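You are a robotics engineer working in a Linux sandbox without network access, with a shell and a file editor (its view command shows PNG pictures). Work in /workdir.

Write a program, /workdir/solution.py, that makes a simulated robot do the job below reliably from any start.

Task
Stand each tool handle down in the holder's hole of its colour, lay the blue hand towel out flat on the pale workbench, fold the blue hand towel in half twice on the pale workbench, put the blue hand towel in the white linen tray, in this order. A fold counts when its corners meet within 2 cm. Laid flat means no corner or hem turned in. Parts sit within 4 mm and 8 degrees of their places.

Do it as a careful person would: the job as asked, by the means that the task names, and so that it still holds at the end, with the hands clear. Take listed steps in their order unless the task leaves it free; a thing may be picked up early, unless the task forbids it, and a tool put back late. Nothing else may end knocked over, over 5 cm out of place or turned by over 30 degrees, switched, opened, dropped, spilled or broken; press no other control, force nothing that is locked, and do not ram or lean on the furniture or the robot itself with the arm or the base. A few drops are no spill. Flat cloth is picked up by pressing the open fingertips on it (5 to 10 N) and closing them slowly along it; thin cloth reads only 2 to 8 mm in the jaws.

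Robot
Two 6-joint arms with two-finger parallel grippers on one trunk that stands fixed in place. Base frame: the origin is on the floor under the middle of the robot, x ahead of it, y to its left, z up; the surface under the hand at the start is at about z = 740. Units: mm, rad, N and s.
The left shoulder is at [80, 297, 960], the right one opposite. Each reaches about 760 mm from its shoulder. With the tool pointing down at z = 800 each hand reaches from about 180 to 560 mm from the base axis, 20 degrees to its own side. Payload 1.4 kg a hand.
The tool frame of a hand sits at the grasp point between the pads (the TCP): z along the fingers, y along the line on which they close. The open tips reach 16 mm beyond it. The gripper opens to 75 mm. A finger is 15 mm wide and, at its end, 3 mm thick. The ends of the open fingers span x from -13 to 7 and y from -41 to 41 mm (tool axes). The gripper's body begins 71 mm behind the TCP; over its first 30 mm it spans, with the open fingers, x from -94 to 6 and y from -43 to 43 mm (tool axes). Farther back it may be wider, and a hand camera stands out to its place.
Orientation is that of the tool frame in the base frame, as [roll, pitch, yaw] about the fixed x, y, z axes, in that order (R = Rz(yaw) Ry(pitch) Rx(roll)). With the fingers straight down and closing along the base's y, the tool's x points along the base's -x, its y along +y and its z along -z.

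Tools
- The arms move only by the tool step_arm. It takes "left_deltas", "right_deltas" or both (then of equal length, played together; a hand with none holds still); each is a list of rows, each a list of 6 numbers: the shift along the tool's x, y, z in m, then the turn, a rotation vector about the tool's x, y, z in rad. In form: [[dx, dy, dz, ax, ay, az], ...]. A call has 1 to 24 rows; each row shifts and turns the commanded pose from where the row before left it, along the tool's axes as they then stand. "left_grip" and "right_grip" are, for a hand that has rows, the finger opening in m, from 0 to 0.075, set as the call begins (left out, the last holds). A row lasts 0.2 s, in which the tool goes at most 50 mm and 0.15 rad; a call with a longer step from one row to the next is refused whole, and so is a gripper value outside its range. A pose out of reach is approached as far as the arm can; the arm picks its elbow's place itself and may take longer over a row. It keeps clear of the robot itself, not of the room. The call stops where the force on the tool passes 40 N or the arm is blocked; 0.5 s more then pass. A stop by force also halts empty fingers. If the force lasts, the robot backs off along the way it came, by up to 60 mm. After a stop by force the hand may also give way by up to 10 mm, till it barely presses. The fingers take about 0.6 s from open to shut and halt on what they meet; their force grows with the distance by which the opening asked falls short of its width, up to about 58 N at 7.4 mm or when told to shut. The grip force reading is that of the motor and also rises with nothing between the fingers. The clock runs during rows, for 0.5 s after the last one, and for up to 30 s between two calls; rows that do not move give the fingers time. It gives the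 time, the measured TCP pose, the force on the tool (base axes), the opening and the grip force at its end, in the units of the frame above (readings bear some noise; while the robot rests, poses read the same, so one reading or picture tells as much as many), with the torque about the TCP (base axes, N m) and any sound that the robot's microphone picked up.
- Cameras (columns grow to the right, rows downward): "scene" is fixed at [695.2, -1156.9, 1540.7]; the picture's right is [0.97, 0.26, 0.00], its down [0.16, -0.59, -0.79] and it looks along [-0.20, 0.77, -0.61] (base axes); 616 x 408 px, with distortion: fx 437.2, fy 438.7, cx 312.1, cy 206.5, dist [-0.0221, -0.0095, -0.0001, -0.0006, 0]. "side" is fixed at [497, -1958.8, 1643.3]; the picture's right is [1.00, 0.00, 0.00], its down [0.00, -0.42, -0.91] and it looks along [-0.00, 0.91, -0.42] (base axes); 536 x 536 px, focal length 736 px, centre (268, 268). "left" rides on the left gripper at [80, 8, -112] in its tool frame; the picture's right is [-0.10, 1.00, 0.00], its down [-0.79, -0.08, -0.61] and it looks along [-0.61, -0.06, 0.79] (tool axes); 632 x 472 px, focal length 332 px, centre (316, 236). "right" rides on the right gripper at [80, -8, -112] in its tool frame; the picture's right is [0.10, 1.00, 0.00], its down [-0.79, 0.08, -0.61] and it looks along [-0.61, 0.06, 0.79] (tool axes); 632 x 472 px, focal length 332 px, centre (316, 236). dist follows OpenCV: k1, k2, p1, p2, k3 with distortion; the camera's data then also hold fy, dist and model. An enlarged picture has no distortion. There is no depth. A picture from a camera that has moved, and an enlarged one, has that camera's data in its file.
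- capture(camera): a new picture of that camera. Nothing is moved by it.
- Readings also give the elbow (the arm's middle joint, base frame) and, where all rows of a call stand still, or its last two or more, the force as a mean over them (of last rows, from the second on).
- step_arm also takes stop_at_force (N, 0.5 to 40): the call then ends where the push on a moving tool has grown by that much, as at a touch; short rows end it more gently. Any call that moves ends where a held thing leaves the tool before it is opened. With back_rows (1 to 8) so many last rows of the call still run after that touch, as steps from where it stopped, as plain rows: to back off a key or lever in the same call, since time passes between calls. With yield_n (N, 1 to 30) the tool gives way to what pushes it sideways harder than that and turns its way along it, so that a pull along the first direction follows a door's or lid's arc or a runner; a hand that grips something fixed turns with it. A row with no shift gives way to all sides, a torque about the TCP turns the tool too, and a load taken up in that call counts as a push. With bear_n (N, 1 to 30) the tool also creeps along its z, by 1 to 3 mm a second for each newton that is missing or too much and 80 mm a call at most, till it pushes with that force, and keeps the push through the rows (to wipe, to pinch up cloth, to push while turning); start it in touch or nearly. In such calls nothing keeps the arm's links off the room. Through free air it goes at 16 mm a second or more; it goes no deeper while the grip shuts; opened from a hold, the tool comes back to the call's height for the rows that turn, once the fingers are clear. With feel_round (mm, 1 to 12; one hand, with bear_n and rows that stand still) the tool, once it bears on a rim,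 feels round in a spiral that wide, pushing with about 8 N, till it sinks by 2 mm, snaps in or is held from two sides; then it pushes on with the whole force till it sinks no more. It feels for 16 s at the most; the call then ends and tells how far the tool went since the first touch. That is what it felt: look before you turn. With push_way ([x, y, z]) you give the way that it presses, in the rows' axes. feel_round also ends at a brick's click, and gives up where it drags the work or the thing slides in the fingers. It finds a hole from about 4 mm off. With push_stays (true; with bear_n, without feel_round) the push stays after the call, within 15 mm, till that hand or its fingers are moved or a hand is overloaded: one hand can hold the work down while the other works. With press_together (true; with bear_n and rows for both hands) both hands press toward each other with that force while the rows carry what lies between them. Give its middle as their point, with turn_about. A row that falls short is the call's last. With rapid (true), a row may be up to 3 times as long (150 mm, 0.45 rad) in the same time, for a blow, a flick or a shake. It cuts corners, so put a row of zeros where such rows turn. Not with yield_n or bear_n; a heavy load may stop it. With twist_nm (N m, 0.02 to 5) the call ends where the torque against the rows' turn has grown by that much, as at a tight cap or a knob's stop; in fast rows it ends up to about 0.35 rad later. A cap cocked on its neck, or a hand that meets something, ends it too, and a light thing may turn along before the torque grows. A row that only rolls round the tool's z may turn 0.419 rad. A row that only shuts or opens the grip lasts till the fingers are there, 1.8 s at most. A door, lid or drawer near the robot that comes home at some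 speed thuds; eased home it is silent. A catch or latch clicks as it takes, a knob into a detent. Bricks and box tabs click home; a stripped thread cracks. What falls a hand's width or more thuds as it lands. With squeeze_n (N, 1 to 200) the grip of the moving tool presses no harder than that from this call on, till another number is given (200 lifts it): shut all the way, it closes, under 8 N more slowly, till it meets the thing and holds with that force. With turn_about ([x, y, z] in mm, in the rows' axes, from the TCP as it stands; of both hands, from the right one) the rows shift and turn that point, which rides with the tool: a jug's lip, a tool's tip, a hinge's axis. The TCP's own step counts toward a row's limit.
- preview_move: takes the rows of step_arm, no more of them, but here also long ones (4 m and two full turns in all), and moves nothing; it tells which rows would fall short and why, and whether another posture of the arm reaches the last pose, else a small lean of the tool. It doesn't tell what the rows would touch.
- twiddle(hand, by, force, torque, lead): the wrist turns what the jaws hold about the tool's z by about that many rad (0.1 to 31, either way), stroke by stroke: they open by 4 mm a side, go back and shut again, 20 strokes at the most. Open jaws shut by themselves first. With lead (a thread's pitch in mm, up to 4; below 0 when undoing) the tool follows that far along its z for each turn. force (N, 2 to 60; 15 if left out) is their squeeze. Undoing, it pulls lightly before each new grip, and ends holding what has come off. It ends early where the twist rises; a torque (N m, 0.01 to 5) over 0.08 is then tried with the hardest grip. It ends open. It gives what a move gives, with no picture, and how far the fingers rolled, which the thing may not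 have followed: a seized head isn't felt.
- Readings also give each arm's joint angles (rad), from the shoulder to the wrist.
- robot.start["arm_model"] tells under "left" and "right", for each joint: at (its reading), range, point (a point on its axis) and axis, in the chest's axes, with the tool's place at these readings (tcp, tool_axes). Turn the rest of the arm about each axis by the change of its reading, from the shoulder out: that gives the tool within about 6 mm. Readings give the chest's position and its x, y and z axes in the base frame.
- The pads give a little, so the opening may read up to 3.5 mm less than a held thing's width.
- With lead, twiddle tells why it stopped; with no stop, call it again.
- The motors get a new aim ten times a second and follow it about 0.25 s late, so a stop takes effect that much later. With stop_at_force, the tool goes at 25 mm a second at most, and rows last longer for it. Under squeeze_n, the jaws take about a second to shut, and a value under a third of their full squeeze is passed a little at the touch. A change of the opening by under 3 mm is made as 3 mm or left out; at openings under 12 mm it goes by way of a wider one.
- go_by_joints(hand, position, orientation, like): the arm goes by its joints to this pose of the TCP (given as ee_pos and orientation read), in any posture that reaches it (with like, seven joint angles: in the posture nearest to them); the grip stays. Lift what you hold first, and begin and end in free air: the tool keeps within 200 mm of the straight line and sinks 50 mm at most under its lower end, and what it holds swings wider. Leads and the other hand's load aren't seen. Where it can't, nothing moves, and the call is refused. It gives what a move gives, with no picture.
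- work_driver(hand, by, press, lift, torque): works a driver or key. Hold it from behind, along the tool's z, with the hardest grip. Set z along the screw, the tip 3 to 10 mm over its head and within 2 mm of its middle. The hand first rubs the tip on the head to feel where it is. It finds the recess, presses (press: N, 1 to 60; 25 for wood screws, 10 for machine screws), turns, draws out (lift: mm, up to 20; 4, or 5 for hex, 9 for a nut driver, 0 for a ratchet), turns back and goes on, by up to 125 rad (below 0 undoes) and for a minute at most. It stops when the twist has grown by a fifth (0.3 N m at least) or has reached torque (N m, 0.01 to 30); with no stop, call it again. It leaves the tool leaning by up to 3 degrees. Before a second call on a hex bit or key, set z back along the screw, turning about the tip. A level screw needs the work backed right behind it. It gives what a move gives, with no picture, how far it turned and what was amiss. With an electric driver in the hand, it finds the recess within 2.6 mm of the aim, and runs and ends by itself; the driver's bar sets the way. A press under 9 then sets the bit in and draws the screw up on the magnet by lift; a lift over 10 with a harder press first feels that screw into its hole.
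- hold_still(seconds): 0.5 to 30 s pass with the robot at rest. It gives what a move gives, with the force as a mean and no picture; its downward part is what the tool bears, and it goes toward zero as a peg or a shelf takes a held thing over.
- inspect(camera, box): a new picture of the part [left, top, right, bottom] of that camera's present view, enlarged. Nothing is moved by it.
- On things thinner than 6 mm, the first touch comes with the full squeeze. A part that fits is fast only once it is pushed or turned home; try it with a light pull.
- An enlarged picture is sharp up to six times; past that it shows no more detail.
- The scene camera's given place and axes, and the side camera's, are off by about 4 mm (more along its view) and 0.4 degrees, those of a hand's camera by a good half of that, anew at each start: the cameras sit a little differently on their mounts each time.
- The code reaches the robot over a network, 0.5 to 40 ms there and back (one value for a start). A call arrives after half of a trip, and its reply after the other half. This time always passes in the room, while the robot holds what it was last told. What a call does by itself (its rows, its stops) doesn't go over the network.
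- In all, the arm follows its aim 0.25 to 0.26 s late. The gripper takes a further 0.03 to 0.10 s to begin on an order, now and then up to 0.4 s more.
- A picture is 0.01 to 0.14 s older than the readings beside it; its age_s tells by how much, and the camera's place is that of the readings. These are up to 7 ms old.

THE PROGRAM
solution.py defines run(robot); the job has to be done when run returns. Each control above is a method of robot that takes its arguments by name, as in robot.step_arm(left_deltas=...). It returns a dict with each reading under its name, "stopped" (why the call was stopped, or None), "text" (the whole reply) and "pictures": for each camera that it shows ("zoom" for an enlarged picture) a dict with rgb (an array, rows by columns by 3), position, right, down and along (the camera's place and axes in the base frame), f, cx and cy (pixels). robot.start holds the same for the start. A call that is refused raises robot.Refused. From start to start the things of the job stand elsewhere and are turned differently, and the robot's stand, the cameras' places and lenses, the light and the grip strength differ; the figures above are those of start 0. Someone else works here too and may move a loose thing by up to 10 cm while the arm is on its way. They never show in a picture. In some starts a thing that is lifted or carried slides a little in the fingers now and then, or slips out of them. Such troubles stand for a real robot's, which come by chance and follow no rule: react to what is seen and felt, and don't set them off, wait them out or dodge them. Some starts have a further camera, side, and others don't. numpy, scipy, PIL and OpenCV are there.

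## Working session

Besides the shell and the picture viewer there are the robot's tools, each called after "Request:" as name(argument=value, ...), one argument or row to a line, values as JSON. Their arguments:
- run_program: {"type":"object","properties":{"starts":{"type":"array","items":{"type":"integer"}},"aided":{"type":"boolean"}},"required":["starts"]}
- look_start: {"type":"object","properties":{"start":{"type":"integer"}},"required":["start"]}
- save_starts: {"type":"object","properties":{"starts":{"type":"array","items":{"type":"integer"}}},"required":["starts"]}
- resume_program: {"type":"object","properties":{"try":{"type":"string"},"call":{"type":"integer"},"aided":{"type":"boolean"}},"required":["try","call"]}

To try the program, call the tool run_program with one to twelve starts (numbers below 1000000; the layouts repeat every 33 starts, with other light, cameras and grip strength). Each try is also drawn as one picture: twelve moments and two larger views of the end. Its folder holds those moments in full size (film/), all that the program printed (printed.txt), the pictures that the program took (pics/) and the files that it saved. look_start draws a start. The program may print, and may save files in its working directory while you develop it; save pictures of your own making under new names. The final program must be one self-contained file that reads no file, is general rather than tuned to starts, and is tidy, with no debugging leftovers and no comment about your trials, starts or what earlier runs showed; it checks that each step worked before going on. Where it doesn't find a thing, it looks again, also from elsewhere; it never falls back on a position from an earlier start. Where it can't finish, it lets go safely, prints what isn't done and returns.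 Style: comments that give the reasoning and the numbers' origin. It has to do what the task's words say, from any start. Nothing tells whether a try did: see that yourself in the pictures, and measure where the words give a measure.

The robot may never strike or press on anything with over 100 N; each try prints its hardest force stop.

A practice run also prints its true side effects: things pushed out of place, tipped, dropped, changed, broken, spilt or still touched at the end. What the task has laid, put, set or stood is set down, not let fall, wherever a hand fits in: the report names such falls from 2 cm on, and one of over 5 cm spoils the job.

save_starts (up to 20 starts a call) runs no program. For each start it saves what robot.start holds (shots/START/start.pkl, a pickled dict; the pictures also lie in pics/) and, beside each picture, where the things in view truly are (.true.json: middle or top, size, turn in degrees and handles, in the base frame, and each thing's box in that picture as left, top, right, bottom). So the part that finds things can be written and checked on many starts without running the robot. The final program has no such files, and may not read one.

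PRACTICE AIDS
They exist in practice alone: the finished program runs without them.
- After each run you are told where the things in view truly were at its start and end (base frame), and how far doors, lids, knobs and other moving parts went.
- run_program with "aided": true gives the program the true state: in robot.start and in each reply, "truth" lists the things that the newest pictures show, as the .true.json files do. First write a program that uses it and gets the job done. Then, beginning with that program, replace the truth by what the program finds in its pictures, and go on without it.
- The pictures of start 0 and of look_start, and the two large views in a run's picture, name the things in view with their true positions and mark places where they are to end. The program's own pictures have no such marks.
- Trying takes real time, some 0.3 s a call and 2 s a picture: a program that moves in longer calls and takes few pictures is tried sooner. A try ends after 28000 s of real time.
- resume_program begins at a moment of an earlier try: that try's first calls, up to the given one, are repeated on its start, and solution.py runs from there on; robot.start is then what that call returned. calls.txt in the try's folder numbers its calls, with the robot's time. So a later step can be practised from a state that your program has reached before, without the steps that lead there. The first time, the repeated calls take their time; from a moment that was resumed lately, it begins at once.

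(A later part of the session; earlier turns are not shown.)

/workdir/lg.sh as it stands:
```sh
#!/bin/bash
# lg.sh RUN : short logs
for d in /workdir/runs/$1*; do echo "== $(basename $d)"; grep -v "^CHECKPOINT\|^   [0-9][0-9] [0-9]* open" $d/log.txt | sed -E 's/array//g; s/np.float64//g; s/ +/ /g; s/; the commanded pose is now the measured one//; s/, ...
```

```bash
cd /workdir && ls -d --time-style=full-iso -l runs/11[2-9]* runs/12* | awk '{print substr($7,1,8),$9}'; cat exp/dev.py; cat exp/full.py; ./lg.sh 126 200 | tail -40
```

```text
12:01:45 runs/112_start399
12:04:08 runs/112_start404
12:03:50 runs/112_start405
11:53:51 runs/112_start407
12:23:59 runs/113_start399
12:28:59 runs/114_start399
12:32:17 runs/115_start399
12:35:14 runs/116_start399
12:47:01 runs/117_start404
12:53:16 runs/118_start404
13:16:26 runs/119_start408
13:18:41 runs/119_start411
13:10:43 runs/119_start420
13:28:45 runs/120_start405
13:35:57 runs/121_start405
13:59:17 runs/122_start440
14:02:14 runs/122_start444
13:56:17 runs/122_start453
14:18:08 runs/123_start444
14:24:36 runs/124_start444
14:44:57 runs/125_start462
14:42:26 runs/125_start467
14:42:44 runs/125_start470
14:46:35 runs/125_start479
15:11:54 runs/126_start444

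import pickle, time, os, copy
np.set_printoptions(precision=1,suppress=True,linewidth=200)
def dump(name,obj): pickle.dump(obj,open(name+'.pkl','wb'))
class Spy:
    """counts calls and keeps the newest truth"""
    def __init__(s,robot,n=0): s._r=robot; s.n=n; s.start=robot.start; s.Refused=robot.Refused; s.truth={}; s.last=robot.start; s._t(robot.start)
    def _t(s,r):
        for t in r.get('truth') or []: s.truth[t['name']]=t
    def __getattr__(s,name):
        def f(**kw):
            s.n+=1; r=getattr(s._r,name)(**kw); s._t(r)
            if 'clock' in r: s.last=r
            if r.get('stopped') or 'out of reach' in r['text']: log('   !',s.n,[l[-170:] for l in extra(r)])
            return r
        return f
def extra(r): return [l for l in r['text'].split('\n') if not l.startswith(('left_','right_','chest','clock')) and 'joints allow' not in l]
def checkpoint(rig,name,more=None):
    dump('cp_'+name,(rig.robot.n,{h:dict(a.__dict__) for h,a in rig.arms.items()},rig.gripper,(more,rig.gains,'v2'))); log('CHECKPOINT',name,'call',rig.robot.n,'clock',rig.robot.last['clock'])
def restore(robot,path):
    n,arms,gr,more=pickle.load(open('/workdir/runs/'+path+'.pkl','rb'))
    rig=Rig.__new__(Rig); rig.robot=Spy(robot,n); rig.gripper=gr; rig.arms={}
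    for h,d in arms.items(): a=Arm.__new__(Arm); a.__dict__.update(d); rig.arms[h]=a
    if isinstance(more,tuple) and more[-1]=='v2': more,rig.gains,_=more
    else: rig.gains={h:48/np.mean(pickle.load(open('/workdir/shots/%s/start.pkl'%path.split('start')[1].split('/')[0],'rb'))['pictures'][h]['rgb'][-70:-5,200:450,:3],axis=(0,1)) for h in HANDS}
    for h,a in rig.arms.items():
        if not hasattr(a,'picture'): a.picture=pickle.load(open('/workdir/shots/%s/start.pkl'%path.split('start')[1].split('/')[0],'rb'))['pictures'][h]
    rig.more=more; rig.clock=rig.calm_at=0
    return rig
def scene(rig,centre=(380,-30,800),half=330,cam='scene'):
    p=SC.get(cam)
    if p is None: p=SC[cam]=rig.call('capture',camera=cam)['pictures'][cam]
    v=View(p,(p['position'],camera_axes(p))); c=v.project(centre); r=half*v.f/norm(vec(centre)-v.position); h,w=v.rgb.shape[:2]
    box=[max(0,c[0]-r),max(0,c[1]-r*h/w),min(w,c[0]+r),min(h,c[1]+r*h/w)]
    return rig.call('inspect',camera=cam,box=[int(b) for b in box])['pictures']['zoom']
SC={}
def tow(rig,msg=''):
    t=rig.robot.truth.get('blue hand towel',{}); print('  [',rig.robot.n,msg,'] towel',t.get('own_corners'),'open',t.get('lies_open'),'top',t.get('top_z'),{k:v for k,v in t.items() if k not in('name','centre','corners','top_z','own_corners','lies_open','box')})
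    return np.array(t.get('own_corners',[]))
def state(rig,h,msg=''):
    a=rig.arms[h]; r=rig.robot.last; print('  [',rig.robot.n,msg,']',h,a.pose[0],'F',a.force,'open',a.opening,r[h+'_grip_force'],'lag',(a.command-a.q)*1000,extra(r))
def dist(c): print('   edges',[round(norm(c[k]-c[(k+1)%4])) for k in range(4)],'diag',round(norm(c[0]-c[2])),round(norm(c[1]-c[3])))
def pinch0(rig,spots,width=36,z=762,steps=(24,12,0),n=7):
    hs=list(spots)
    up={h:(vec(p,820),R) for h,(p,R) in spots.items()}
    rig.move(up,grips={h:width for h in hs}); rig.settle(up,2.5)
    rig.move({h:(vec(p,z),R) for h,(p,R) in spots.items()},speed=80)
    rig.still(hs,8,bear_n=n)
    for h in hs: state(rig,h,'bear')
    for w in steps:
        rig.still(hs,4,grips={h:w for h in hs},bear_n=n)
    for h in hs: state(rig,h,'closed')
def restore2(robot,path,n):
    rig=restore(robot,path); rig.robot.n=n
    for a in rig.arms.values(): a.read(robot.start); a.command=a.q.copy()
    return rig
def survey0(rig,name,y=-70):
    views=[]
    for l,r in (((270,1000,5),(350,1020,20)),((430,1060,30),(330,940,-12))):
        rig.move({'left':(vec(l[0],y+135,l[1]),facing(-8,l[2])),'right':(vec(r[0],y-135,r[1]),facing(8,r[2]))},grips={'left':75,'right':75})
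        views+=[rig.look(h) for h in HANDS]
    ch=Chart(views); im=ch.rgb.copy(); m=patches(ch.blue)[0]
    cv2.drawContours(im,[outline(m).astype(int)],-1,(255,255,0),1)
    c=tow(rig,name)
    if len(c):
        dist(c)
        for k,p in enumerate(c): u=tuple(map(int,TABLE.pixel(p))); cv2.circle(im,u,4,(255,0,0),1); cv2.putText(im,str(k+1),u,0,.5,(255,255,255))
    print('   area',m.sum()); cv2.imwrite(f'chart_{name}.png',im[:700,400:1000,::-1]); dump('views_'+name,[v.__dict__ for v in views])
    return ch,c
def two(x,z,lean,w=250,y=-70,yaw=20): return {'left':(vec(x,y+w/2,z),facing(-yaw,lean)),'right':(vec(x,y-w/2,z),facing(yaw,lean))}
def ways(*ps): return {h:[p[h] for p in ps] for h in HANDS}
def seq(pts,ns):
    out={h:[] for h in HANDS}
    for a,b,n in zip(pts,pts[1:],ns):
        for h in HANDS: out[h]+=[between(a[h],b[h],(i+1)/n) for i in range(n)]
    return out
def stretch(rig,x,z,lean,w,y=-70,yaw=20):
    for k in range(10):
        rig.move(two(x,z,lean,w,y,yaw),speed=60)
        got=rig.pose('left')[0][1]-rig.pose('right')[0][1]
        print('   w',w,'got',round(got),[rig.arms[h].force for h in HANDS])
        if got<w-12: return got
        w+=12
    return got
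def near_corner(rig,h,p,yaw,name=None):
    pose=(vec(p+35*toward(yaw),850),facing(yaw)); rig.move({h:pose},grips={h:75}); v=rig.look(h)
    g=Grid(p-110,p+110,0.5); ch=Chart([v],g); m=patches(ch.blue)[0]
    cs=corners_of(rim(m,g)); c=min(cs,key=lambda c:norm(c.point-p))
    print('   corner',c.point,'angle',round(c.angle),'inward',round(heading(c.inward)),'flaw',round(c.flaw,2))
    return c
def pinch1(rig,spots,width=28,steps=(19,12,0),n=7,lift=45,look=False):
    hs=list(spots)
    at=lambda z:{h:(vec(p,z),R) for h,(p,R) in spots.items()}
    rig.move(at(800),grips={h:width for h in hs})
    rig.move(at(770),speed=80); rig.settle(at(770),3); rig.move(at(761),speed=50)
    rig.still(hs,6,bear_n=n)
    print('   at',[rig.pose(h)[0]-vec(spots[h][0],0) for h in hs])
    if look: [rig.look(h) for h in hs]
    for w in steps: rig.still(hs,3,grips={h:w for h in hs},bear_n=n)
    rig.move({h:raised(rig.pose(h),lift) for h in hs},speed=90)
    for h in hs: state(rig,h,'lifted')
    if look: [rig.look(h) for h in hs]
    assert all(rig.arms[h].opening>1 for h in hs)
def start_no():
    import re
    m=re.search(r'start(\d+)',os.getcwd()); return int(m.group(1)) if m else -1

class Chart:
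    def __init__(self, views, grid=TABLE, z=CLOTH):
        self.grid = grid
        self.rgb = np.zeros(grid.shape + (3,), np.uint8)
        best = np.full(grid.shape, np.inf, np.float32)
        places = grid.places().astype(np.float32)
        for view in views:
            plan, seen = view.plan(grid, z)
            seen &= view.plan_mask(grid, z, ~grown(shrunk(blackish(view.rgb) & ~bluish(view.rgb), 2), 4))
            height = view.position[2] - z
            slope = np.linalg.norm(places - view.position[:2].astype(np.float32), axis=2) / height
            blur = height * (1 + slope ** 2)
            better = seen & (slope < 1.9) & (blur < best)
            self.rgb[better], best[better] = plan[better], blur[better]
        self.blue,self.seen=silhouette(views,bluish,grid,z)

def log(*a):
    with open('log.txt','a') as f: f.write(' '.join(map(str,a))+'\n')
def run(robot):
    import traceback
    try: main(robot)
    except Exception as e: print('EXC',repr(e)[:200],[(f.name,f.lineno) for f in traceback.extract_tb(e.__traceback__)][1:])
def keep(w): return {k:(v.__dict__ if isinstance(v,Box) else [b.__dict__ for b in v] if k=='things' else v) for k,v in w.__dict__.items() if k not in('rig','arms','views','towel','near')}
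def as_box(d): b=Box.__new__(Box); b.__dict__.update(d); return b
def revive(robot,path):
    rig=restore(robot,path); w=Towelwork.__new__(Towelwork); d=dict(rig.more); d['things']=[as_box(b) for b in d['things']]
    if d.get('tray'): d['tray']=as_box(d['tray'])
    w.__dict__.update(d); w.rig=rig; w.arms=rig.arms; return rig,w
def load_views(path,gains=1):
    out=[]
    for d in pickle.load(open(path if path.startswith(('/','runs')) else '/workdir/runs/'+path+'.pkl','rb')):
        v=View.__new__(View); v.__dict__.update(d); out.append(v)
    return out
def save_chart(w,name,extra=()):
    ch=Chart(w.views); im=ch.rgb.copy(); T=Towel(w.views)
    cv2.drawContours(im,[outline(T.mask).astype(int)],-1,(255,255,0),1)
    t=w.rig.robot.truth.get('blue hand towel',{}); c=np.array(t.get('own_corners',[]))
    for k,p in enumerate(c): u=tuple(map(int,TABLE.pixel(p))); cv2.circle(im,u,4,(255,0,0),1); cv2.putText(im,str(k+1),u,0,.5,(255,255,255))
    y=int(w.y+760); cv2.imwrite(f'chart_{name}.png',im[20:660,y-230:y+230,::-1]); dump('views_'+name,[v.__dict__ for v in w.views])
    b,s=T.rectangle()
    log('  ',name,w.rig.robot.n,'open',t.get('lies_open'),'top',t.get('top_z'),'rect',b.middle,round(b.yaw),2*b.half,'stray',round(s),'area',T.area, 'edges',[round(norm(c[k]-c[(k+1)%4])) for k in range(len(c))])
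def corners(rig,msg,cam=None):
    if cam: scene(rig,(550,-50,950),420,cam)
    else: rig.look('left')
    t=rig.robot.truth['blue hand towel']; log('  ',rig.robot.n,msg,[rig.pose(h)[0].round().tolist() for h in HANDS],[[int(v) for v in c] for c in t['own_corners']],t['lies_open'],'top',t['top_z'])
def prev(rig,h,pose):
    a=rig.arms[h]
    try: q=a.solve(pose)
    except OutOfReach: return 'no ik'
    r=rig.robot._r.preview_move(**{h+'_deltas':[a.row(a.command,q).tolist()]}); rig.robot.n+=1; return r['text'][:200]
def stack(rig,msg='',h='right'):
    rig.look(h); c=np.array(rig.robot.truth['blue hand towel']['own_corners']); log('  ',rig.robot.n,msg,c.astype(int).tolist(),'spread',round(max(norm(a-b) for a in c for b in c)),'top',rig.robot.truth['blue hand towel']['top_z']); return c

def slide(rig,P,Q,rows,force,**kw):
    d={f'{h}_deltas':[list(vec(P[h][1].T@(Q[h][0]-P[h][0])/1000/rows,rotvec(P[h][1].T@Q[h][1])/rows))]*rows for h in P}
    return rig.call('step_arm',**d,bear_n=force,**kw)
def px_shift(a,b):
    s=cv2.SIFT_create(400,contrastThreshold=0.01); (ka,da),(kb,db)=[s.detectAndCompute(v.rgb,(~grown(v.hidden,6)).astype(np.uint8)) for v in (a,b)]
    m=[x for x,y in cv2.BFMatcher().knnMatch(da,db,k=2) if x.distance<.7*y.distance]
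    return round(float(np.median([norm(np.subtract(ka[x.queryIdx].pt,kb[x.trainIdx].pt)) for x in m])),1) if m else -1
LIMIT=11
_s2=Cloth.survey
def s2(w):
    if NS[0]>=LIMIT: raise RuntimeError('enough')
    _s2(w)
Cloth.survey=s2
def main(robot):
    rig=Rig(Spy(robot)); views=calibrate(rig); checkpoint(rig,'cal'); dump('views_cal',[w.__dict__ for w in views])
    tools=Toolwork(rig,views); log('tools left',tools.run(),rig.robot.n)
    w=Towelwork(rig,views,tools.holder()); log('edge',w.edge,'limit',w.limit); print('left over',w.run())
== 126_start444
 aim left along 3.2 inward 9.5
 take [(([484., -14.]), -31, -90.0, 18)]
 fingers 31.1@7 24.5@9 19.1@9 12.5@10 1.8@9
 held [1.8]
 184 taken [[260, -97], [514, -249], [512, -258], [259, -106]] open 0.48 top 764.0 pairs 9 9 spread 299
 aim right along 1.1 inward 2.0
 take [(([ 388., -172.]), -31, 90.0, 4)]
 fingers 37.0@22 30.9@23 24.9@23 19.0@23 12.7@22 3.3@23
 held [3.2]
 203 taken [[272, -122], [498, -249], [494, -257], [275, -133]] open 0.45 top 764.0 pairs 11 9 spread 260
 206 hang [-3 4 0] [21 7 1] [29 10 -2] pitch [21, 22] elbow [0.73, 1.07] F [7, 7]
 210 laid [-1 4 -1] [2 7 2] [2 5 3] pitch [49, 53] elbow [2.38, 2.72] F [2, 3]
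 222 [[520, -202], [521, -195], [521, -197], [518, -198]] open 0.26 top 762.0 pairs 5 2 spread 7
TRIAL old border moved -0.5
 stagger bottom..top [4. 0. 7. 5.]
 ! 234 ['stopped in row 1 (right hand): the held thing left the tool']
 fingers 43.9@1 39.9@8 33.7@14 27.7@15 22.0@17 15.0@17 10.6@18
 held 8.0 hems along [-21.2 -16.1 0.9 -8.1] z [-11.2 4.8 13.8 6.8]
 251 hang [[504, 48, 1008], [502, 63, 1033], [508, 57, 1026], [503, 52, 1002]] spread 33 top 1039.0
 265 [[521, -191], [520, -191], [522, -197], [522, -178]] open 0.24 top 767.0 pairs 13 7 spread 19
TRIAL first finger does all border moved -3.0
 stagger bottom..top [19. 6. 6. 0.]
 ! 281 ['stopped in row 1 (right hand): the held thing left the tool']
 fingers 46.8@15 40.6@16 34.2@2 28.1@8 21.9@12 15.0@15 10.8@17
 held 8.1 hems along [-10.1 -7.1 -4.1 -8.1] z [-19.9 -7.9 -2.9 -2.9]
 294 hang [[516, 66, 1021], [497, 67, 1037], [513, 61, 1030], [514, 66, 1010]] spread 32 top 1044.0
 308 [[516, -181], [508, -180, 752], [515, -189], [518, -166]] open 0.24 top 767.0 pairs 15 16 spread 23
TRIAL four segments border moved 0.5
 stagger bottom..top [23. 8. 9. 0.]
 ! 323 ['stopped in row 2 (right hand): the held thing left the tool']
 ! 335 ['stopped in row 2 (right hand): the held thing left the tool']
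 fingers 60.8@15 55.4@16 49.4@16 43.2@8 36.4@13 30.6@15 25.2@16 18.1@17 12.4@17 7.4@14
 held 7.2 hems along [ -3.1 -5.2 -10.1 -15.1] z [-19.5 -14.5 -9.5 -15.5]
 342 hang [[513, 77, 1032], [506, 71, 1033], [510, 68, 1026], [511, 81, 1025]] spread 14 top 1054.0
 356 [[525, -177], [519, -179], [520, -187], [528, -158]] open 0.24 top 767.0 pairs 19 11 spread 30
PRINT EXC RuntimeError('spoilt') [('main', 1982), ('trial', 1976)]
```

```bash
cd /workdir && for s in 467 470 462; do echo == $s; grep -A14 "CHECKPOINT 0[5-7]" runs/125_start$s/log.txt | sed -E 's/array//g; s/ +/ /g' | cut -c1-220 | tail -22; done; for s in 122_start440 122_start444 119_start408; do echo == $s;  tail -12 runs/$s/log.txt | sed -E 's/array//g; s/ +/ /g' | cut -c1-220; done
```

```text
== 467
 169 taken [[232, -58, 741], [456, -195, 741], [452, -203, 741], [226, -64, 741]] open 0.48 top 761.0 pairs 8 9 spread 265
 lopsided [-5]
 take [(([470., 65.]), -29, -90.0, 8)]
 fingers 36.8@7 30.8@9 24.0@8 18.4@9 12.6@10 4.4@11 2.2@-2
 held [2.2]
 182 taken [[232, -55, 741], [457, -193, 741], [453, -201, 741], [227, -59, 741]] open 0.46 top 768.0 pairs 6 9 spread 267
 lopsided [140]
 186 hang [ 1 -4 -2] [3 1 1] [ 4 -4 4] pitch [24, 23] elbow [0.66, 1.12] F [6, 6]
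 190 laid [-3 -4 -1] [2 2 2] [ 0 -5 0] pitch [53, 49] elbow [2.4, 2.76] F [2, 3]
 06 202 open 0.26 top 760.0 rect [448.5 -44.1] 88 [239.2 147.5] stray 6 area 35528.0 edges [3, 7, 4, 5]
 202 [[506, -157, 742], [508, -155, 744], [507, -162, 742], [503, -161, 741]] open 0.26 top 760.0 pairs 5 7 spread 8
CHECKPOINT 06 call 202 clock 275.1
 tray [ 425.8 -393.5] 8
 207 tray [[506, -157, 742], [508, -155, 744], [507, -162, 742], [503, -161, 741]] open 0.26 top 760.0 pairs 5 7 spread 8
 take [(([ 457., -164.]), 88, 270.0, 4)]
 ! 218 ['stopped in row 3 (right hand): the held thing left the tool; the commanded pose is now the measured one']
 fingers 46.4@14 39.2@15 33.2@1 33.2@9 27.0@14 20.8@16 16.0@17 12.6@16 12.4@2
 held [12.4]
 225 taken [[504, -146, 761], [504, -145, 765], [503, -150, 759], [495, -158, 756]] open 0.25 top 772.0 pairs 16 8 spread 18
 tray [ 427.1 -391.8] 8
 236 tray [[304, -461, 745], [303, -461, 747], [294, -461, 745], [398, -399, 745]] open 0.24 top 777.0 pairs 113 9 spread 121
PRINT left over []
== 470
 172 taken [[243, -102, 741], [460, -241, 741], [457, -249, 741], [242, -111, 741]] open 0.47 top 769.0 pairs 9 9 spread 260
 lopsided [4]
 take [(([469., 17.]), -32, -90.0, 13)]
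 fingers 36.8@5 30.0@8 24.0@9 19.2@10 11.6@10 4.0@11 4.0@-1
 held [4.0]
 187 taken [[244, -94, 741], [464, -235, 741], [463, -242, 741], [243, -100, 741]] open 0.46 top 773.0 pairs 6 7 spread 264
 lopsided [8]
 191 hang [-1 -2 1] [24 -5 9] [32 -7 8] pitch [27, 23] elbow [0.84, 1.24] F [7, 7]
 195 laid [-5 -4 0] [1 4 2] [ 2 -3 0] pitch [53, 52] elbow [2.3, 2.81] F [2, 3]
 06 207 open 0.26 top 760.0 rect [450.8 -81.6] 89 [237.1 149. ] stray 6 area 35549.0 edges [5, 7, 7, 7]
--
CHECKPOINT 06 call 207 clock 281.6
 tray [ 409.7 -571.4] -14
 212 tray [[515, -204, 742], [516, -200, 744], [516, -207, 742], [509, -208, 742]] open 0.26 top 760.0 pairs 7 7 spread 11
 take [(([ 460., -200.]), 89, 270.0, 4)]
 ! 225 ['stopped in row 2 (right hand): the held thing left the tool; the commanded pose is now the measured one']
 fingers 46.4@15 38.8@16 32.8@1 32.8@9 26.8@15 20.8@16 15.2@17 12.0@17 11.6@0
 held [11.6]
 232 taken [[513, -192, 760], [513, -190, 765], [512, -195, 757], [503, -200, 753]] open 0.25 top 770.0 pairs 15 9 spread 19
 tray [ 410.3 -571.3] -14
 243 tray [[273, -597, 745], [277, -594, 753], [265, -595, 745], [398, -584, 745]] open 0.24 top 778.0 pairs 126 14 spread 133
PRINT left over []
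== 462
 take [(([476., 5.]), -30, -90.0, 8)]
 fingers 37.0@5 30.1@7 24.3@9 17.5@10 12.7@9 2.0@11 2.0@-1
 held [2.0]
 193 taken [[255, -107, 741], [471, -248, 741], [472, -256, 741], [263, -123, 741]] open 0.44 top 770.0 pairs 18 8 spread 263
 lopsided [2]
 197 hang [-1 5 5] [ 4 7 -2] [7 4 8] pitch [28, 22] elbow [0.59, 1.19] F [9, 6]
 201 laid [-6 14 0] [5 6 1] [-4 -2 5] pitch [54, 50] elbow [2.2, 2.86] F [2, 2]
 06 213 open 0.27 top 773.0 rect [ 452.2 -104.7] 87 [229.6 149. ] stray 9 area 34277.0 edges [7, 12, 17, 15]
 213 [[525, -219, 742], [529, -213, 742], [521, -221, 746], [519, -205, 741]] open 0.27 top 773.0 pairs 15 12 spread 17
CHECKPOINT 06 call 213 clock 280.9
 tray [ 453.2 -447.5] -19
 218 tray [[525, -219, 742], [529, -213, 742], [521, -221, 746], [519, -205, 741]] open 0.27 top 773.0 pairs 15 12 spread 17
 take [(([ 457., -220.]), 87, 270.0, 4)]
 ! 232 ['stopped in row 3 (right hand): the held thing left the tool; the commanded pose is now the measured one']
 fingers 46.1@14 39.5@16 34.3@16 26.4@2 26.4@9 21.4@15 14.8@16 9.1@17 4.6@2
 ! 257 ['stopped in row 2 (right hand): the held thing left the tool; the commanded pose is now the measured one']
 fingers 44.5@15 38.7@16 33.1@15 27.5@17 20.6@2 20.6@10 14.8@14 6.0@16 5.7@1
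 held [5.7]
 262 taken [[517, -196, 749], [521, -200, 750], [517, -203, 747], [492, -217, 750]] open 0.23 top 774.0 pairs 33 6 spread 34
 tray [ 452.1 -447.3] -19
 273 tray [[335, -446, 747], [330, -446, 745], [330, -441, 745], [341, -432, 745]] open 0.26 top 775.0 pairs 15 5 spread 18
PRINT left over []
== 122_start440
 tray [ 399.5 -481.6] -5
 198 tray [[507, -91, 742], [509, -87, 743], [507, -95, 745], [505, -94, 741]] open 0.27 top 759.0 pairs 4 8 spread 8
 take [(([460., -91.]), 92, 270.0, 8)]
 ! 212 ['stopped in row 3 (right hand): the held thing left the tool; the commanded pose is now the measured one']
 ! 216 ['stopped in row 2 (right hand): the held thing left the tool; the commanded pose is now the measured one']
 ! 218 ['stopped in row 2 (right hand): the held thing left the tool; the commanded pose is now the measured one']
 fingers 38.4@9 32.5@15 26.0@14 19.5@2 20.1@9 15.2@1 15.2@9 8.1@15 7.4@0
 held [7.4]
 222 taken [[501, -80, 751], [501, -83, 757], [500, -86, 765], [499, -81, 746]] open 0.24 top 778.0 pairs 5 9 spread 20
 tray [ 397.9 -481.2] -5
 233 tray [[250, -535, 746], [251, -539, 746], [245, -536, 747], [249, -533, 745]] open 0.26 top 771.0 pairs 2 7 spread 7
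PRINT left over []
== 122_start444
 246 [[519, -211, 741], [515, -187, 743], [499, -202, 746], [502, -212, 743]] open 0.27 top 763.0 pairs 17 22 spread 28
CHECKPOINT 07 call 246 clock 330.3
 tray [ 471.7 -480.7] -11
 251 tray [[519, -211, 741], [515, -187, 743], [499, -202, 746], [502, -212, 743]] open 0.27 top 763.0 pairs 17 22 spread 28
 take [(([ 454., -206.]), 88, 270.0, 8)]
 ! 263 ['stops so far: 1, the hardest at 40 N', 'stopped in row 3 (right hand): the held thing left the tool; the commanded pose is now the measured one']
 fingers 44.5@15 39.7@2 39.7@10 33.4@16 27.4@16 21.7@18 15.9@16 8.4@18 7.4@-1
 held [7.4]
 271 taken [[507, -198, 771], [508, -182, 762], [500, -189, 767], [495, -197, 751]] open 0.25 top 778.0 pairs 23 12 spread 23
 tray [ 470.7 -480.9] -11
 282 tray [[340, -514, 745], [358, -517, 749], [346, -497, 750], [340, -499, 745]] open 0.27 top 763.0 pairs 15 23 spread 26
PRINT left over []
== 119_start408
 06 315 open 0.27 top 766.0 rect [440.2 -29.7] 87 [241.2 152.3] stray 12 area 36572.0 edges [5, 17, 10, 11]
 315 [[505, -140, 742], [504, -144, 744], [493, -156, 741], [498, -148, 744]] open 0.27 top 766.0 pairs 11 17 spread 20
CHECKPOINT 06 call 315 clock 394.0
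 tray [ 392.6 -410.6] -10
 320 tray [[505, -140, 742], [504, -144, 744], [493, -156, 741], [498, -148, 744]] open 0.27 top 766.0 pairs 11 17 spread 20
 take [(([ 452., -151.]), 86, 270.0, 8)]
 ! 333 ['stops so far: 1', 'stopped in row 2 (right hand): the held thing left the tool; the commanded pose is now the measured one']
 held [8.3]
 341 taken [[480, -145, 757], [478, -138, 756], [473, -146, 746], [473, -143, 754]] open 0.24 top 767.0 pairs 8 14 spread 14
 tray [ 392.6 -410.6] -10
 352 tray [[256, -455, 746], [253, -452, 750], [242, -439, 746], [254, -445, 745]] open 0.26 top 773.0 pairs 10 17 spread 21
PRINT left over []
```

View /workdir/runs/125_start467/sheet.png

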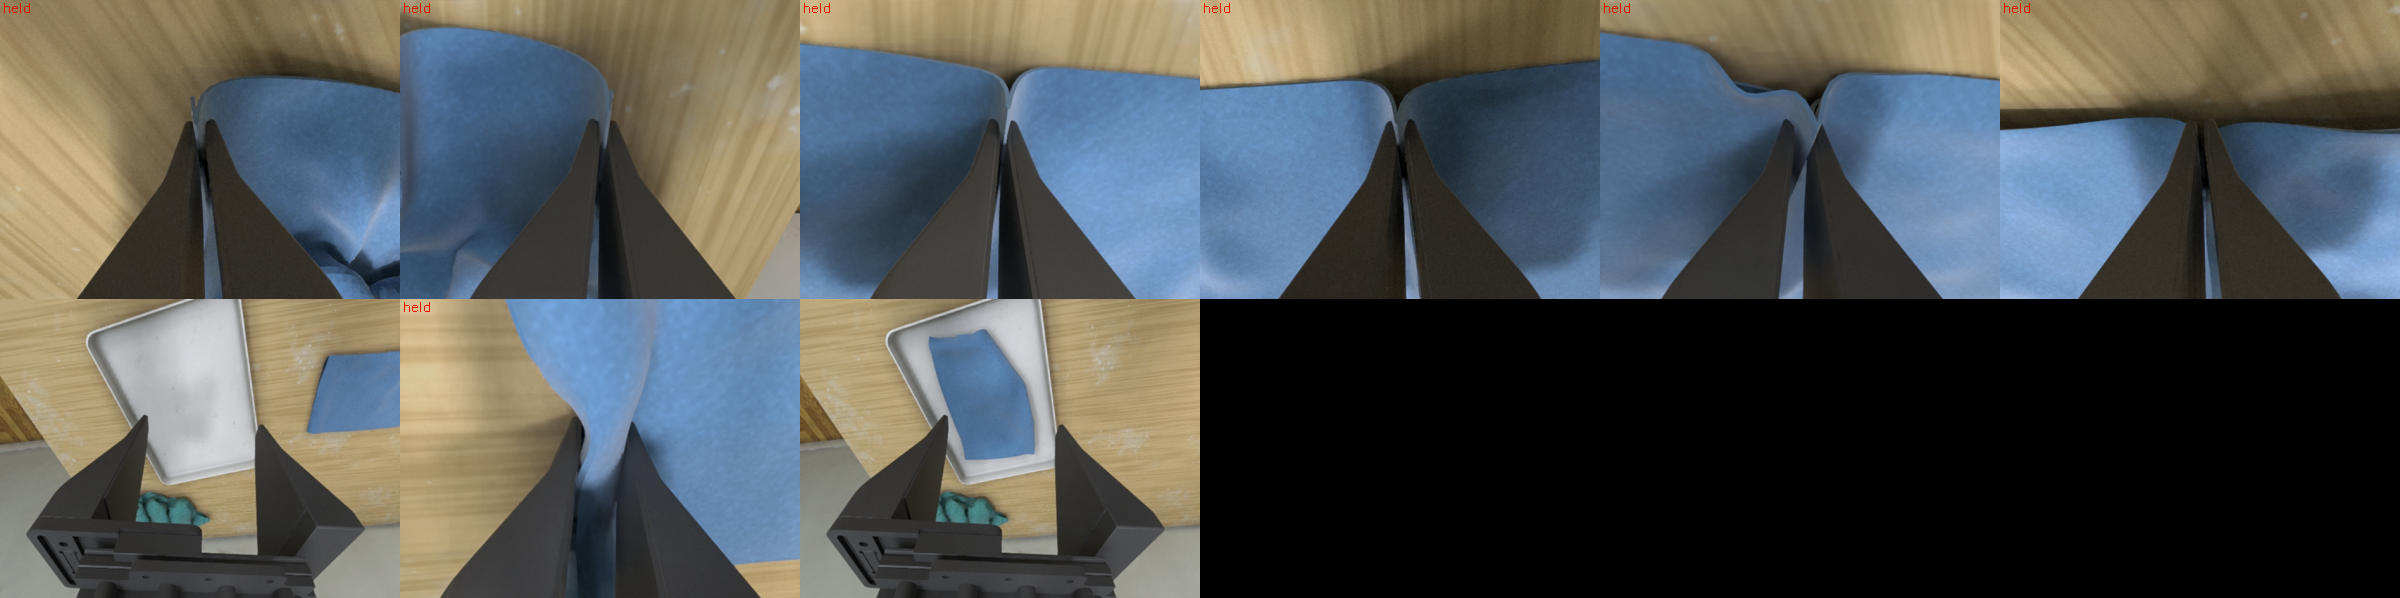

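```bash
cd /workdir && ls runs | sed 's/_.*//' | uniq -c | awk '$1>4'; for r in $(ls runs | sed 's/_.*//' | uniq -c | awk '$1>4{print $2}' | tail -3); do for d in runs/${r}_*; do echo $d $(stat -c %y $d | cut -c12-19) $(ls -tr $d/pics | head -1 | xargs -I{} stat -c %y $d/pics/{} | cut -c12-19); done; done; for d in runs/125_*; do echo $d $(ls -tr $d/pics | head -1 | xargs -I{} stat -c %y $d/pics/{} | cut -c12-19); done
```

```text
     12 024
      6 025
      6 026
      6 028
      6 057
      6 079
runs/028_start199 03:00:45 00:00:00
runs/028_start232 03:00:43 00:00:00
runs/028_start266 03:00:41 00:00:00
runs/028_start300 03:00:52 00:00:00
runs/028_start334 03:00:45 00:00:00
runs/028_start372 03:10:30 00:00:00
runs/057_start198 06:04:31 00:00:00
runs/057_start199 06:02:11 00:00:00
runs/057_start200 05:56:11 00:00:00
runs/057_start201 05:57:40 00:00:00
runs/057_start202 05:56:03 00:00:00
runs/057_start203 05:58:53 00:00:00
runs/079_start330 08:18:31 00:00:00
runs/079_start332 08:17:25 00:00:00
runs/079_start333 08:22:09 00:00:00
runs/079_start335 08:22:47 00:00:00
runs/079_start337 08:20:06 00:00:00
runs/079_start339 08:22:31 00:00:00
runs/125_start462 00:00:00
runs/125_start467 00:00:00
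runs/125_start470 00:00:00
runs/125_start479 00:00:00
```

```bash
cd /workdir && grep -l "slipped" runs/*/log.txt runs/*/printed.txt 2>/dev/null | tail -20; grep -h "PRINT" runs/1[0-2]*/log.txt | sed -E 's/[0-9]+/N/g' | cut -c1-110 | sort | uniq -c | sort -rn | head -20; cat src/40_calib.py | grep -n "print"; cat src/55_tools.py | grep -n "print"
```

```text
     14 PRINT calibrated: pictures agree within N.N mm
     12 PRINT the towel: the hands can't get at the towel to fold it
      8 PRINT the towel: the fingers can't get at the towel to draw it
      7 PRINT left over []
      6 PRINT the towel: no short hem lies free
      6 PRINT EXC RuntimeError('enough') [('main', N), ('run', N), ('sN', N)]
      3 PRINT the towel: out of reach
      3 PRINT lopsided [N, -N]
      2 PRINT lopsided [-N, -N]
      1 PRINT the towel: the left hand can't reach [N.  -N. N.]
      1 PRINT the towel: the left hand can't reach [ N. -N.  N.]
      1 PRINT the towel: the fingers keep missing the cloth, or a layer of it
      1 PRINT the towel: the fingers have missed the cloth, or a layer of it
      1 PRINT the black tool: out of reach
      1 PRINT lopsided [N, N]
      1 PRINT lopsided [-N, N]
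      1 PRINT left over ['fold the towel twice', 'put the towel in the tray']
      1 PRINT EXC RuntimeError('spoilt') [('main', N), ('trial', N)]
      1 PRINT EXC RuntimeError('enough') [('main', N), ('fold', N), ('fold', N), ('carry', N), ('carry', N)]
      1 PRINT EXC OutOfReach("the left hand can't reach [ N.  -N. N.]") [('main', N), ('zfold', N), ('carry', N), ('go
142:    print(f"calibrated: pictures agree within {misfit:.2f} mm")
283:                    print(f"the {colour} tool: {failure}")
```

```bash
cd /workdir && cat src/55_tools.py
```

```text
# ---------------------------------------------------------------- standing the tools in the holder

# A lying tool is taken with the fingers leaning toward its butt.  It then stands upright when they lean by
# 90 degrees less that, which keeps the camera over the rest.  More lean, or a hold farther from the butt,
# would bring the fingers' slanting backs onto the rest's second rail.
PICK_LEAN, HOLD_AT = 28.0, 60.0
BITE = 10.5                     # the TCP over the tool's axis: the fingertips then reach 8 mm under it
HOLE_DEPTH = 36.0
OVER_TOOLS = HOLDER_TOP + 150   # the TCP passes over standing tools at this height
LOOKOUTS = [(340, 300, -90, -20), (470, 300, -90, -5), (300, 400, 0, 0), (500, 380, 0, 30), (520, 160, 0, 30),
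            (330, 130, 0, 0), (250, 300, 0, -10), (450, 0, -20, 25)]      # x, y, yaw, lean


class Toolwork:
    """The left hand stands the tools in their holes, while the right hand's camera watches from the side."""

    def __init__(self, rig, views):
        self.rig, self.arm = rig, rig.arms["left"]
        self.views = list(views)        # the newest last
        self.holes = {}
        self.notches = {}               # where each tool lay on the rest
        self.standing = set()

    def look(self):
        self.views.append(self.rig.look("left"))
        return self.views[-1]

    def go(self, *poses, **options):
        """Move the left hand; being stopped on the way, as by a tool slipping out, fails the step."""
        trouble = self.rig.move({"left": list(poses)}, **options)
        if trouble:
            raise Failed(trouble)

    def rise(self):
        point, rotation = self.arm.pose
        with contextlib.suppress(Failed):
            self.go(self.arm.eased((vec(point[:2], max(point[2], OVER_TOOLS)), rotation)))

    def look_round(self):
        for x, y, yaw, lean in LOOKOUTS:
            self.go(self.arm.eased((vec(x, y, OVER_TOOLS + 15), facing(yaw, lean))), grips={"left": 75})
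            yield self.look()

    # The holder

    def find_holes(self, views):
        """Each hole is where the views agree.  Filled or hidden holes keep their place in the row."""
        found = {colour: [] for colour in COLOURS}
        for view in views:
            for colour in set(COLOURS) - self.standing:
                found[colour] += [ring for ring in [find_ring(view, colour)] if ring is not None]
        found = {colour: np.median(rings, axis=0) for colour, rings in found.items() if rings}
        if self.holes and found:
            old, new = np.array([self.holes[colour] for colour in found]), np.array(list(found.values()))
            spin = turn([0, 0, np.arctan2(cross(old - old[0], new - new[0]).sum(), ((old - old[0]) * (new - new[0])).sum())])
            found = {colour: new.mean(axis=0) + spin[:2, :2] @ (hole - old.mean(axis=0)) for colour, hole in self.holes.items()}
        if len(found) == len(COLOURS) and abs(np.ptp(self.along_row(found)) - 4 * HOLE_PITCH) < 8:
            self.holes = found
            return True
        return False

    @staticmethod
    def along_row(holes):
        points = np.array(list(holes.values()))
        return points @ fit_line(points)[1]

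    def holder(self):
        """The holder and what stands in it, as things to keep clear of."""
        middle, way, _ = fit_line(np.array(list(self.holes.values())))
        return [Box(middle, heading(way), 190, 60, HOLDER_TOP)] + [
            Box(self.holes[colour], 0, 24, 24, HOLDER_TOP + 120) for colour in self.standing]

    def watch(self):
        """From here the right camera looks along the row at 25 degrees, so that no tool hides another."""
        place = self.holder()[0].middle - 450 * toward(65)
        self.rig.move({"right": (vec(place, 960), facing(65, 40))})

    # Picking a tool up

    def glimpses(self, colour):
        """Where a tool may lie: by the pictures at hand, newest first, and then by new ones."""
        for view in itertools.chain(self.views[:-22:-1], self.look_round()):
            yield from handles(view, colour)[:1]

    def find_tool(self, colour):
        """Bring the camera over the tool and return its butt and neck."""
        tried = []
        for handle in self.glimpses(colour):
            if any(norm(handle.middle - middle) < 25 for middle in tried):
                continue
            tried.append(handle.middle)
            for _ in range(3):
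                middle, yaw = handle.middle, heading(handle.way)
                poses = [(middle + vec(20 * toward(way), height), facing(way, lean)) for height in (58, 100, 190)
                         for way in sorted((yaw, yaw + 180), key=lambda way: abs(wrap(way + 60))) for lean in (-PICK_LEAN, -10, 10)]
                poses = [pose for pose in poses if self.arm.reaches(pose) and clear_of(self.holder() + [BEAM], pose, 75, 8)]
                if not poses:
                    break
                self.go_over(poses[0], 75)
                near = [seen for seen in handles(self.look(), colour) if norm(seen.middle - middle) < 130]
                if not near:
                    break
                handle = near[0]
                if handle.whole:
                    return self.fix_height(colour, handle)[::self.right_way(colour, handle)]
            self.rise()
        raise Failed("it is nowhere to be seen")

    def right_way(self, colour, handle):
        """1 if the views of this handle agree on which end is its butt, -1 if they say it is the other.
        In the gripper's shadow the ferrule is hard to make out, so earlier views have their say."""
        vote = handle.sure
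        for view in self.views[-2:-22:-1]:
            if abs(vote) > 0.3:
                break
            vote += sum(other.sure * (other.way @ handle.way) for other in handles(view, colour)
                        if other.whole and norm(other.middle - handle.middle) < 15)
        return 1 if vote >= 0 else -1

    def fix_height(self, colour, handle):
        """A handle that seems as long as it is lies as high as on the rest; any other takes a second view."""
        if abs(handle.length - HANDLE_LENGTH) < 2.5:
            return handle.ends
        point, rotation = self.arm.pose
        aside = 45 * rotation[:, 1] * np.sign((point[:2] - self.holder()[0].middle) @ rotation[:2, 1])
        self.go((point + aside + 30 * UP, rotation))
        ends = handle.eye + (handle.ends - handle.eye) * HANDLE_LENGTH / handle.length
        for other in handles(self.look(), colour)[:1]:
            if other.whole and norm(other.ends[0] - handle.ends[0]) < 25:
                ends = (ends + [meeting((handle.eye, other.eye), pair) for pair in zip(handle.ends, other.ends)]) / 2
        ends[:, 2] = np.maximum(ends[:, 2], BENCH + HANDLE_RADIUS)
        return ends

    def go_over(self, pose, opening):
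        """Go to a pose the straight way if that is clear of the holder and its tools, else over them."""
        now = self.arm.pose
        if all(clear_of(self.holder(), between(now, pose, share), opening, 6) for share in np.linspace(0.1, 0.9, 9)):
            self.go(pose, grips={"left": opening})
        else:
            above = [self.arm.eased((vec(point[:2], OVER_TOOLS), rotation)) for point, rotation in (now, pose)]
            self.go(*above, pose, grips={"left": opening})

    def grasp(self, ends, lean, flip=0):
        """The pose that holds a lying tool; flipped, the camera is on the side of its tip."""
        way = unit(ends[1] - ends[0])
        rotation = facing(heading(way) + flip, lean + np.degrees(np.arcsin(way[2])) * (-1 if flip else 1))
        return ends[0] + HOLD_AT * way + (BITE if lean < 0 else BITE - 2) * UP, rotation

    def take(self, pose):
        self.go_over(raised(pose, 25), 26)
        self.rig.settle({"left": raised(pose, 25)}, 2.5)
        self.go(pose, speed=50)
        self.rig.settle({"left": pose})
        self.rig.still(["left"], 4, grips={"left": 0})
        if not 8 < self.arm.opening < 16:
            raise Failed(f"the fingers closed to {self.arm.opening:.0f} mm")

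    def pick_up(self, colour):
        """Take the tool so that it can be stood upright.  Returns its butt in the tool frame."""
        for _ in range(2):
            ends = self.find_tool(colour)
            self.notches.setdefault(colour, ends)
            boxes = self.holder() + [BEAM]
            pose = self.grasp(ends, -PICK_LEAN)
            if self.arm.reaches(pose) and clear_of(boxes, pose, 26):
                self.take(pose)
                point, rotation = self.arm.pose
                return rotation.T @ (ends[0] - point) * [1, 0, 1]       # the fingers centre it
            # A tool that has fallen awkwardly goes back into its notch first.
            for lean, flip in itertools.product((0, 15, -15), (0, 180)):
                pose, back = self.grasp(ends, lean, flip), self.grasp(self.notches[colour], lean, flip)
                if self.arm.reaches(pose, back) and clear_of(boxes, pose, 26, 0):
                    self.take(pose)
                    self.go(raised(pose, 70), speed=100)
                    self.go(raised(back, 60), raised(back, 15))
                    self.rig.settle({"left": raised(back, 15)})
                    self.go(back, speed=50)
                    self.rig.still(["left"], 3, grips={"left": 26})
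                    self.go(raised(back, 50))
                    self.look()
                    break
            else:
                break
        raise Failed("it lies where the hand can't take it")

    # Putting it into its hole

    def sight(self, colour, butt):
        """Compare the held handle with its ring in both hand cameras.  Each tells how far they are apart across
        its view, whatever the error in its own pose.  Returns the hole, the butt and the handle's slant."""
        hole = self.holes[colour]
        # Faint first guesses from the arm's readings stand in for a view that fails.
        ways, holes, offsets, slants = list(0.1 * np.eye(2)), list(0.1 * hole), list(0.1 * (butt[:2] - hole)), [0, 0]
        feet = []
        for view in (self.look(), self.rig.look_closely("right", vec(hole, HOLDER_TOP + 20), 55)):
            ring = find_ring(view, colour, hole)
            seen = None if ring is None else upright_handle(view, colour, ring, HOLDER_TOP + 8)
            if seen is not None:
                for column, value in zip((ways, holes, offsets, slants, feet), (seen[0], seen[0] @ ring) + seen[1:]):
                    column.append(value)
        if not feet:
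            return None
        hole, offset, slant = np.linalg.lstsq(ways, np.column_stack([holes, offsets, slants]), rcond=None)[0].T
        return hole, vec(hole + offset, feet[0]), slant

    def insert(self, colour, held):
        """Stand the held tool in its hole; `held` is its butt in the tool frame."""
        rig, rotation = self.rig, facing(0, 90 - PICK_LEAN)

        def butt():
            return self.arm.pose[0] + self.arm.pose[1] @ held

        def over(place, height):
            return vec(place, HOLDER_TOP + height) - rotation @ held, rotation

        hole = self.holes[colour]
        midway = vec(hole[0] - 150, (hole[1] + self.arm.pose[0][1]) / 2, 890), facing(-60, 0)
        self.go(raised(self.arm.pose, 35), midway, over(hole - (60, 0), 45), over(hole, 32))
        for attempt in range(10):
            self.go(over(hole, 18), speed=60)
            seen = self.sight(colour, butt())
            if seen is None:
                # The holder may have been moved: look at it from farther back, and come again.
                self.go(over(hole - (90, 0), 50))
                if self.arm.opening < 8 or not self.find_holes([self.look()]):
                    raise Failed("the tool or its hole is out of sight")
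                hole = self.holes[colour]
                self.go(over(hole - (60, 0), 45), over(hole, 32))
                continue
            hole, foot, slant = seen
            held = self.arm.pose[1].T @ (foot - self.arm.pose[0])
            if norm(slant) > 0.08 and attempt < 6:      # it has turned in the fingers by more than the hole allows
                rotation = turn(np.arctan(vec(slant[1], -slant[0], 0))) @ rotation
                continue
            # The wrist is soft: a butt that lands on the rim slides away from the robot, so aim a little short.
            aim = hole - ((1.2, 2.5, 0.0)[attempt % 3], 0)
            self.go(over(aim, 6), speed=50)
            rig.settle({"left": over(aim, 6)}, 1.0)
            self.go(over(aim, -9), speed=30)
            if butt()[2] < HOLDER_TOP - 4:
                break
        else:
            raise Failed("it would not go into its hole")
        # Go down till the camera is just over the lying tools; the tool slides the last few millimetres.
        room = hand_points(over(hole, 0), 13)[:, 2].min() - (ON_REST + HANDLE_RADIUS + 6)
        self.go(over(hole, -np.clip(room, 12, HOLE_DEPTH - 3)), speed=45)
        rig.still(["left"], 3, grips={"left": 24})
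        point = self.arm.pose[0]
        self.go(*[(point + shift, rotation) for shift in ((0, 0, 14), (-30, 0, 28), (-70, 0, 55))])

    def stands(self, colour):
        """Seen by the right camera: the handle comes straight up out of its hole."""
        hole = self.holes[colour]
        view = self.rig.look_closely("right", vec(hole, HOLDER_TOP + 20), 55)
        seen = upright_handle(view, colour, hole, HOLDER_TOP + 8)
        return seen is not None and abs(seen[1]) < 10 and abs(seen[2]) < 0.14 and seen[3] < HOLDER_TOP + 13

    def let_go(self, colour):
        """After a failed step: a tool still in the hand is laid back into its notch, and the hand goes up."""
        with contextlib.suppress(Failed):
            self.go(self.arm.eased(raised(self.arm.pose, 45)))
        if 8 < self.arm.opening < 16 and colour in self.notches:
            back = self.grasp(self.notches[colour], -PICK_LEAN)
            with contextlib.suppress(Failed):
                self.go((vec(back[0][:2], 890), facing(-60, 0)), raised(back, 30), raised(back, 2))
            self.rig.still(["left"], 3, grips={"left": 26})
        self.rise()
        self.views.clear()

    def run(self):
        """Returns the colours of the tools that don't stand in their holes."""
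        if not (self.find_holes(self.views) or self.find_holes(self.look_round())):
            return list(COLOURS)
        self.watch()
        # From the far end of the row, so that the right camera's view of the next hole stays free.
        for colour in sorted(COLOURS, key=lambda colour: -self.holes[colour][1]):
            for _ in range(4):
                try:
                    self.insert(colour, self.pick_up(colour))
                except Failed as failure:
                    print(f"the {colour} tool: {failure}")
                    self.let_go(colour)
                if self.stands(colour):
                    self.standing.add(colour)
                    break
        self.rise()
        return [colour for colour in COLOURS if not self.stands(colour)]
```

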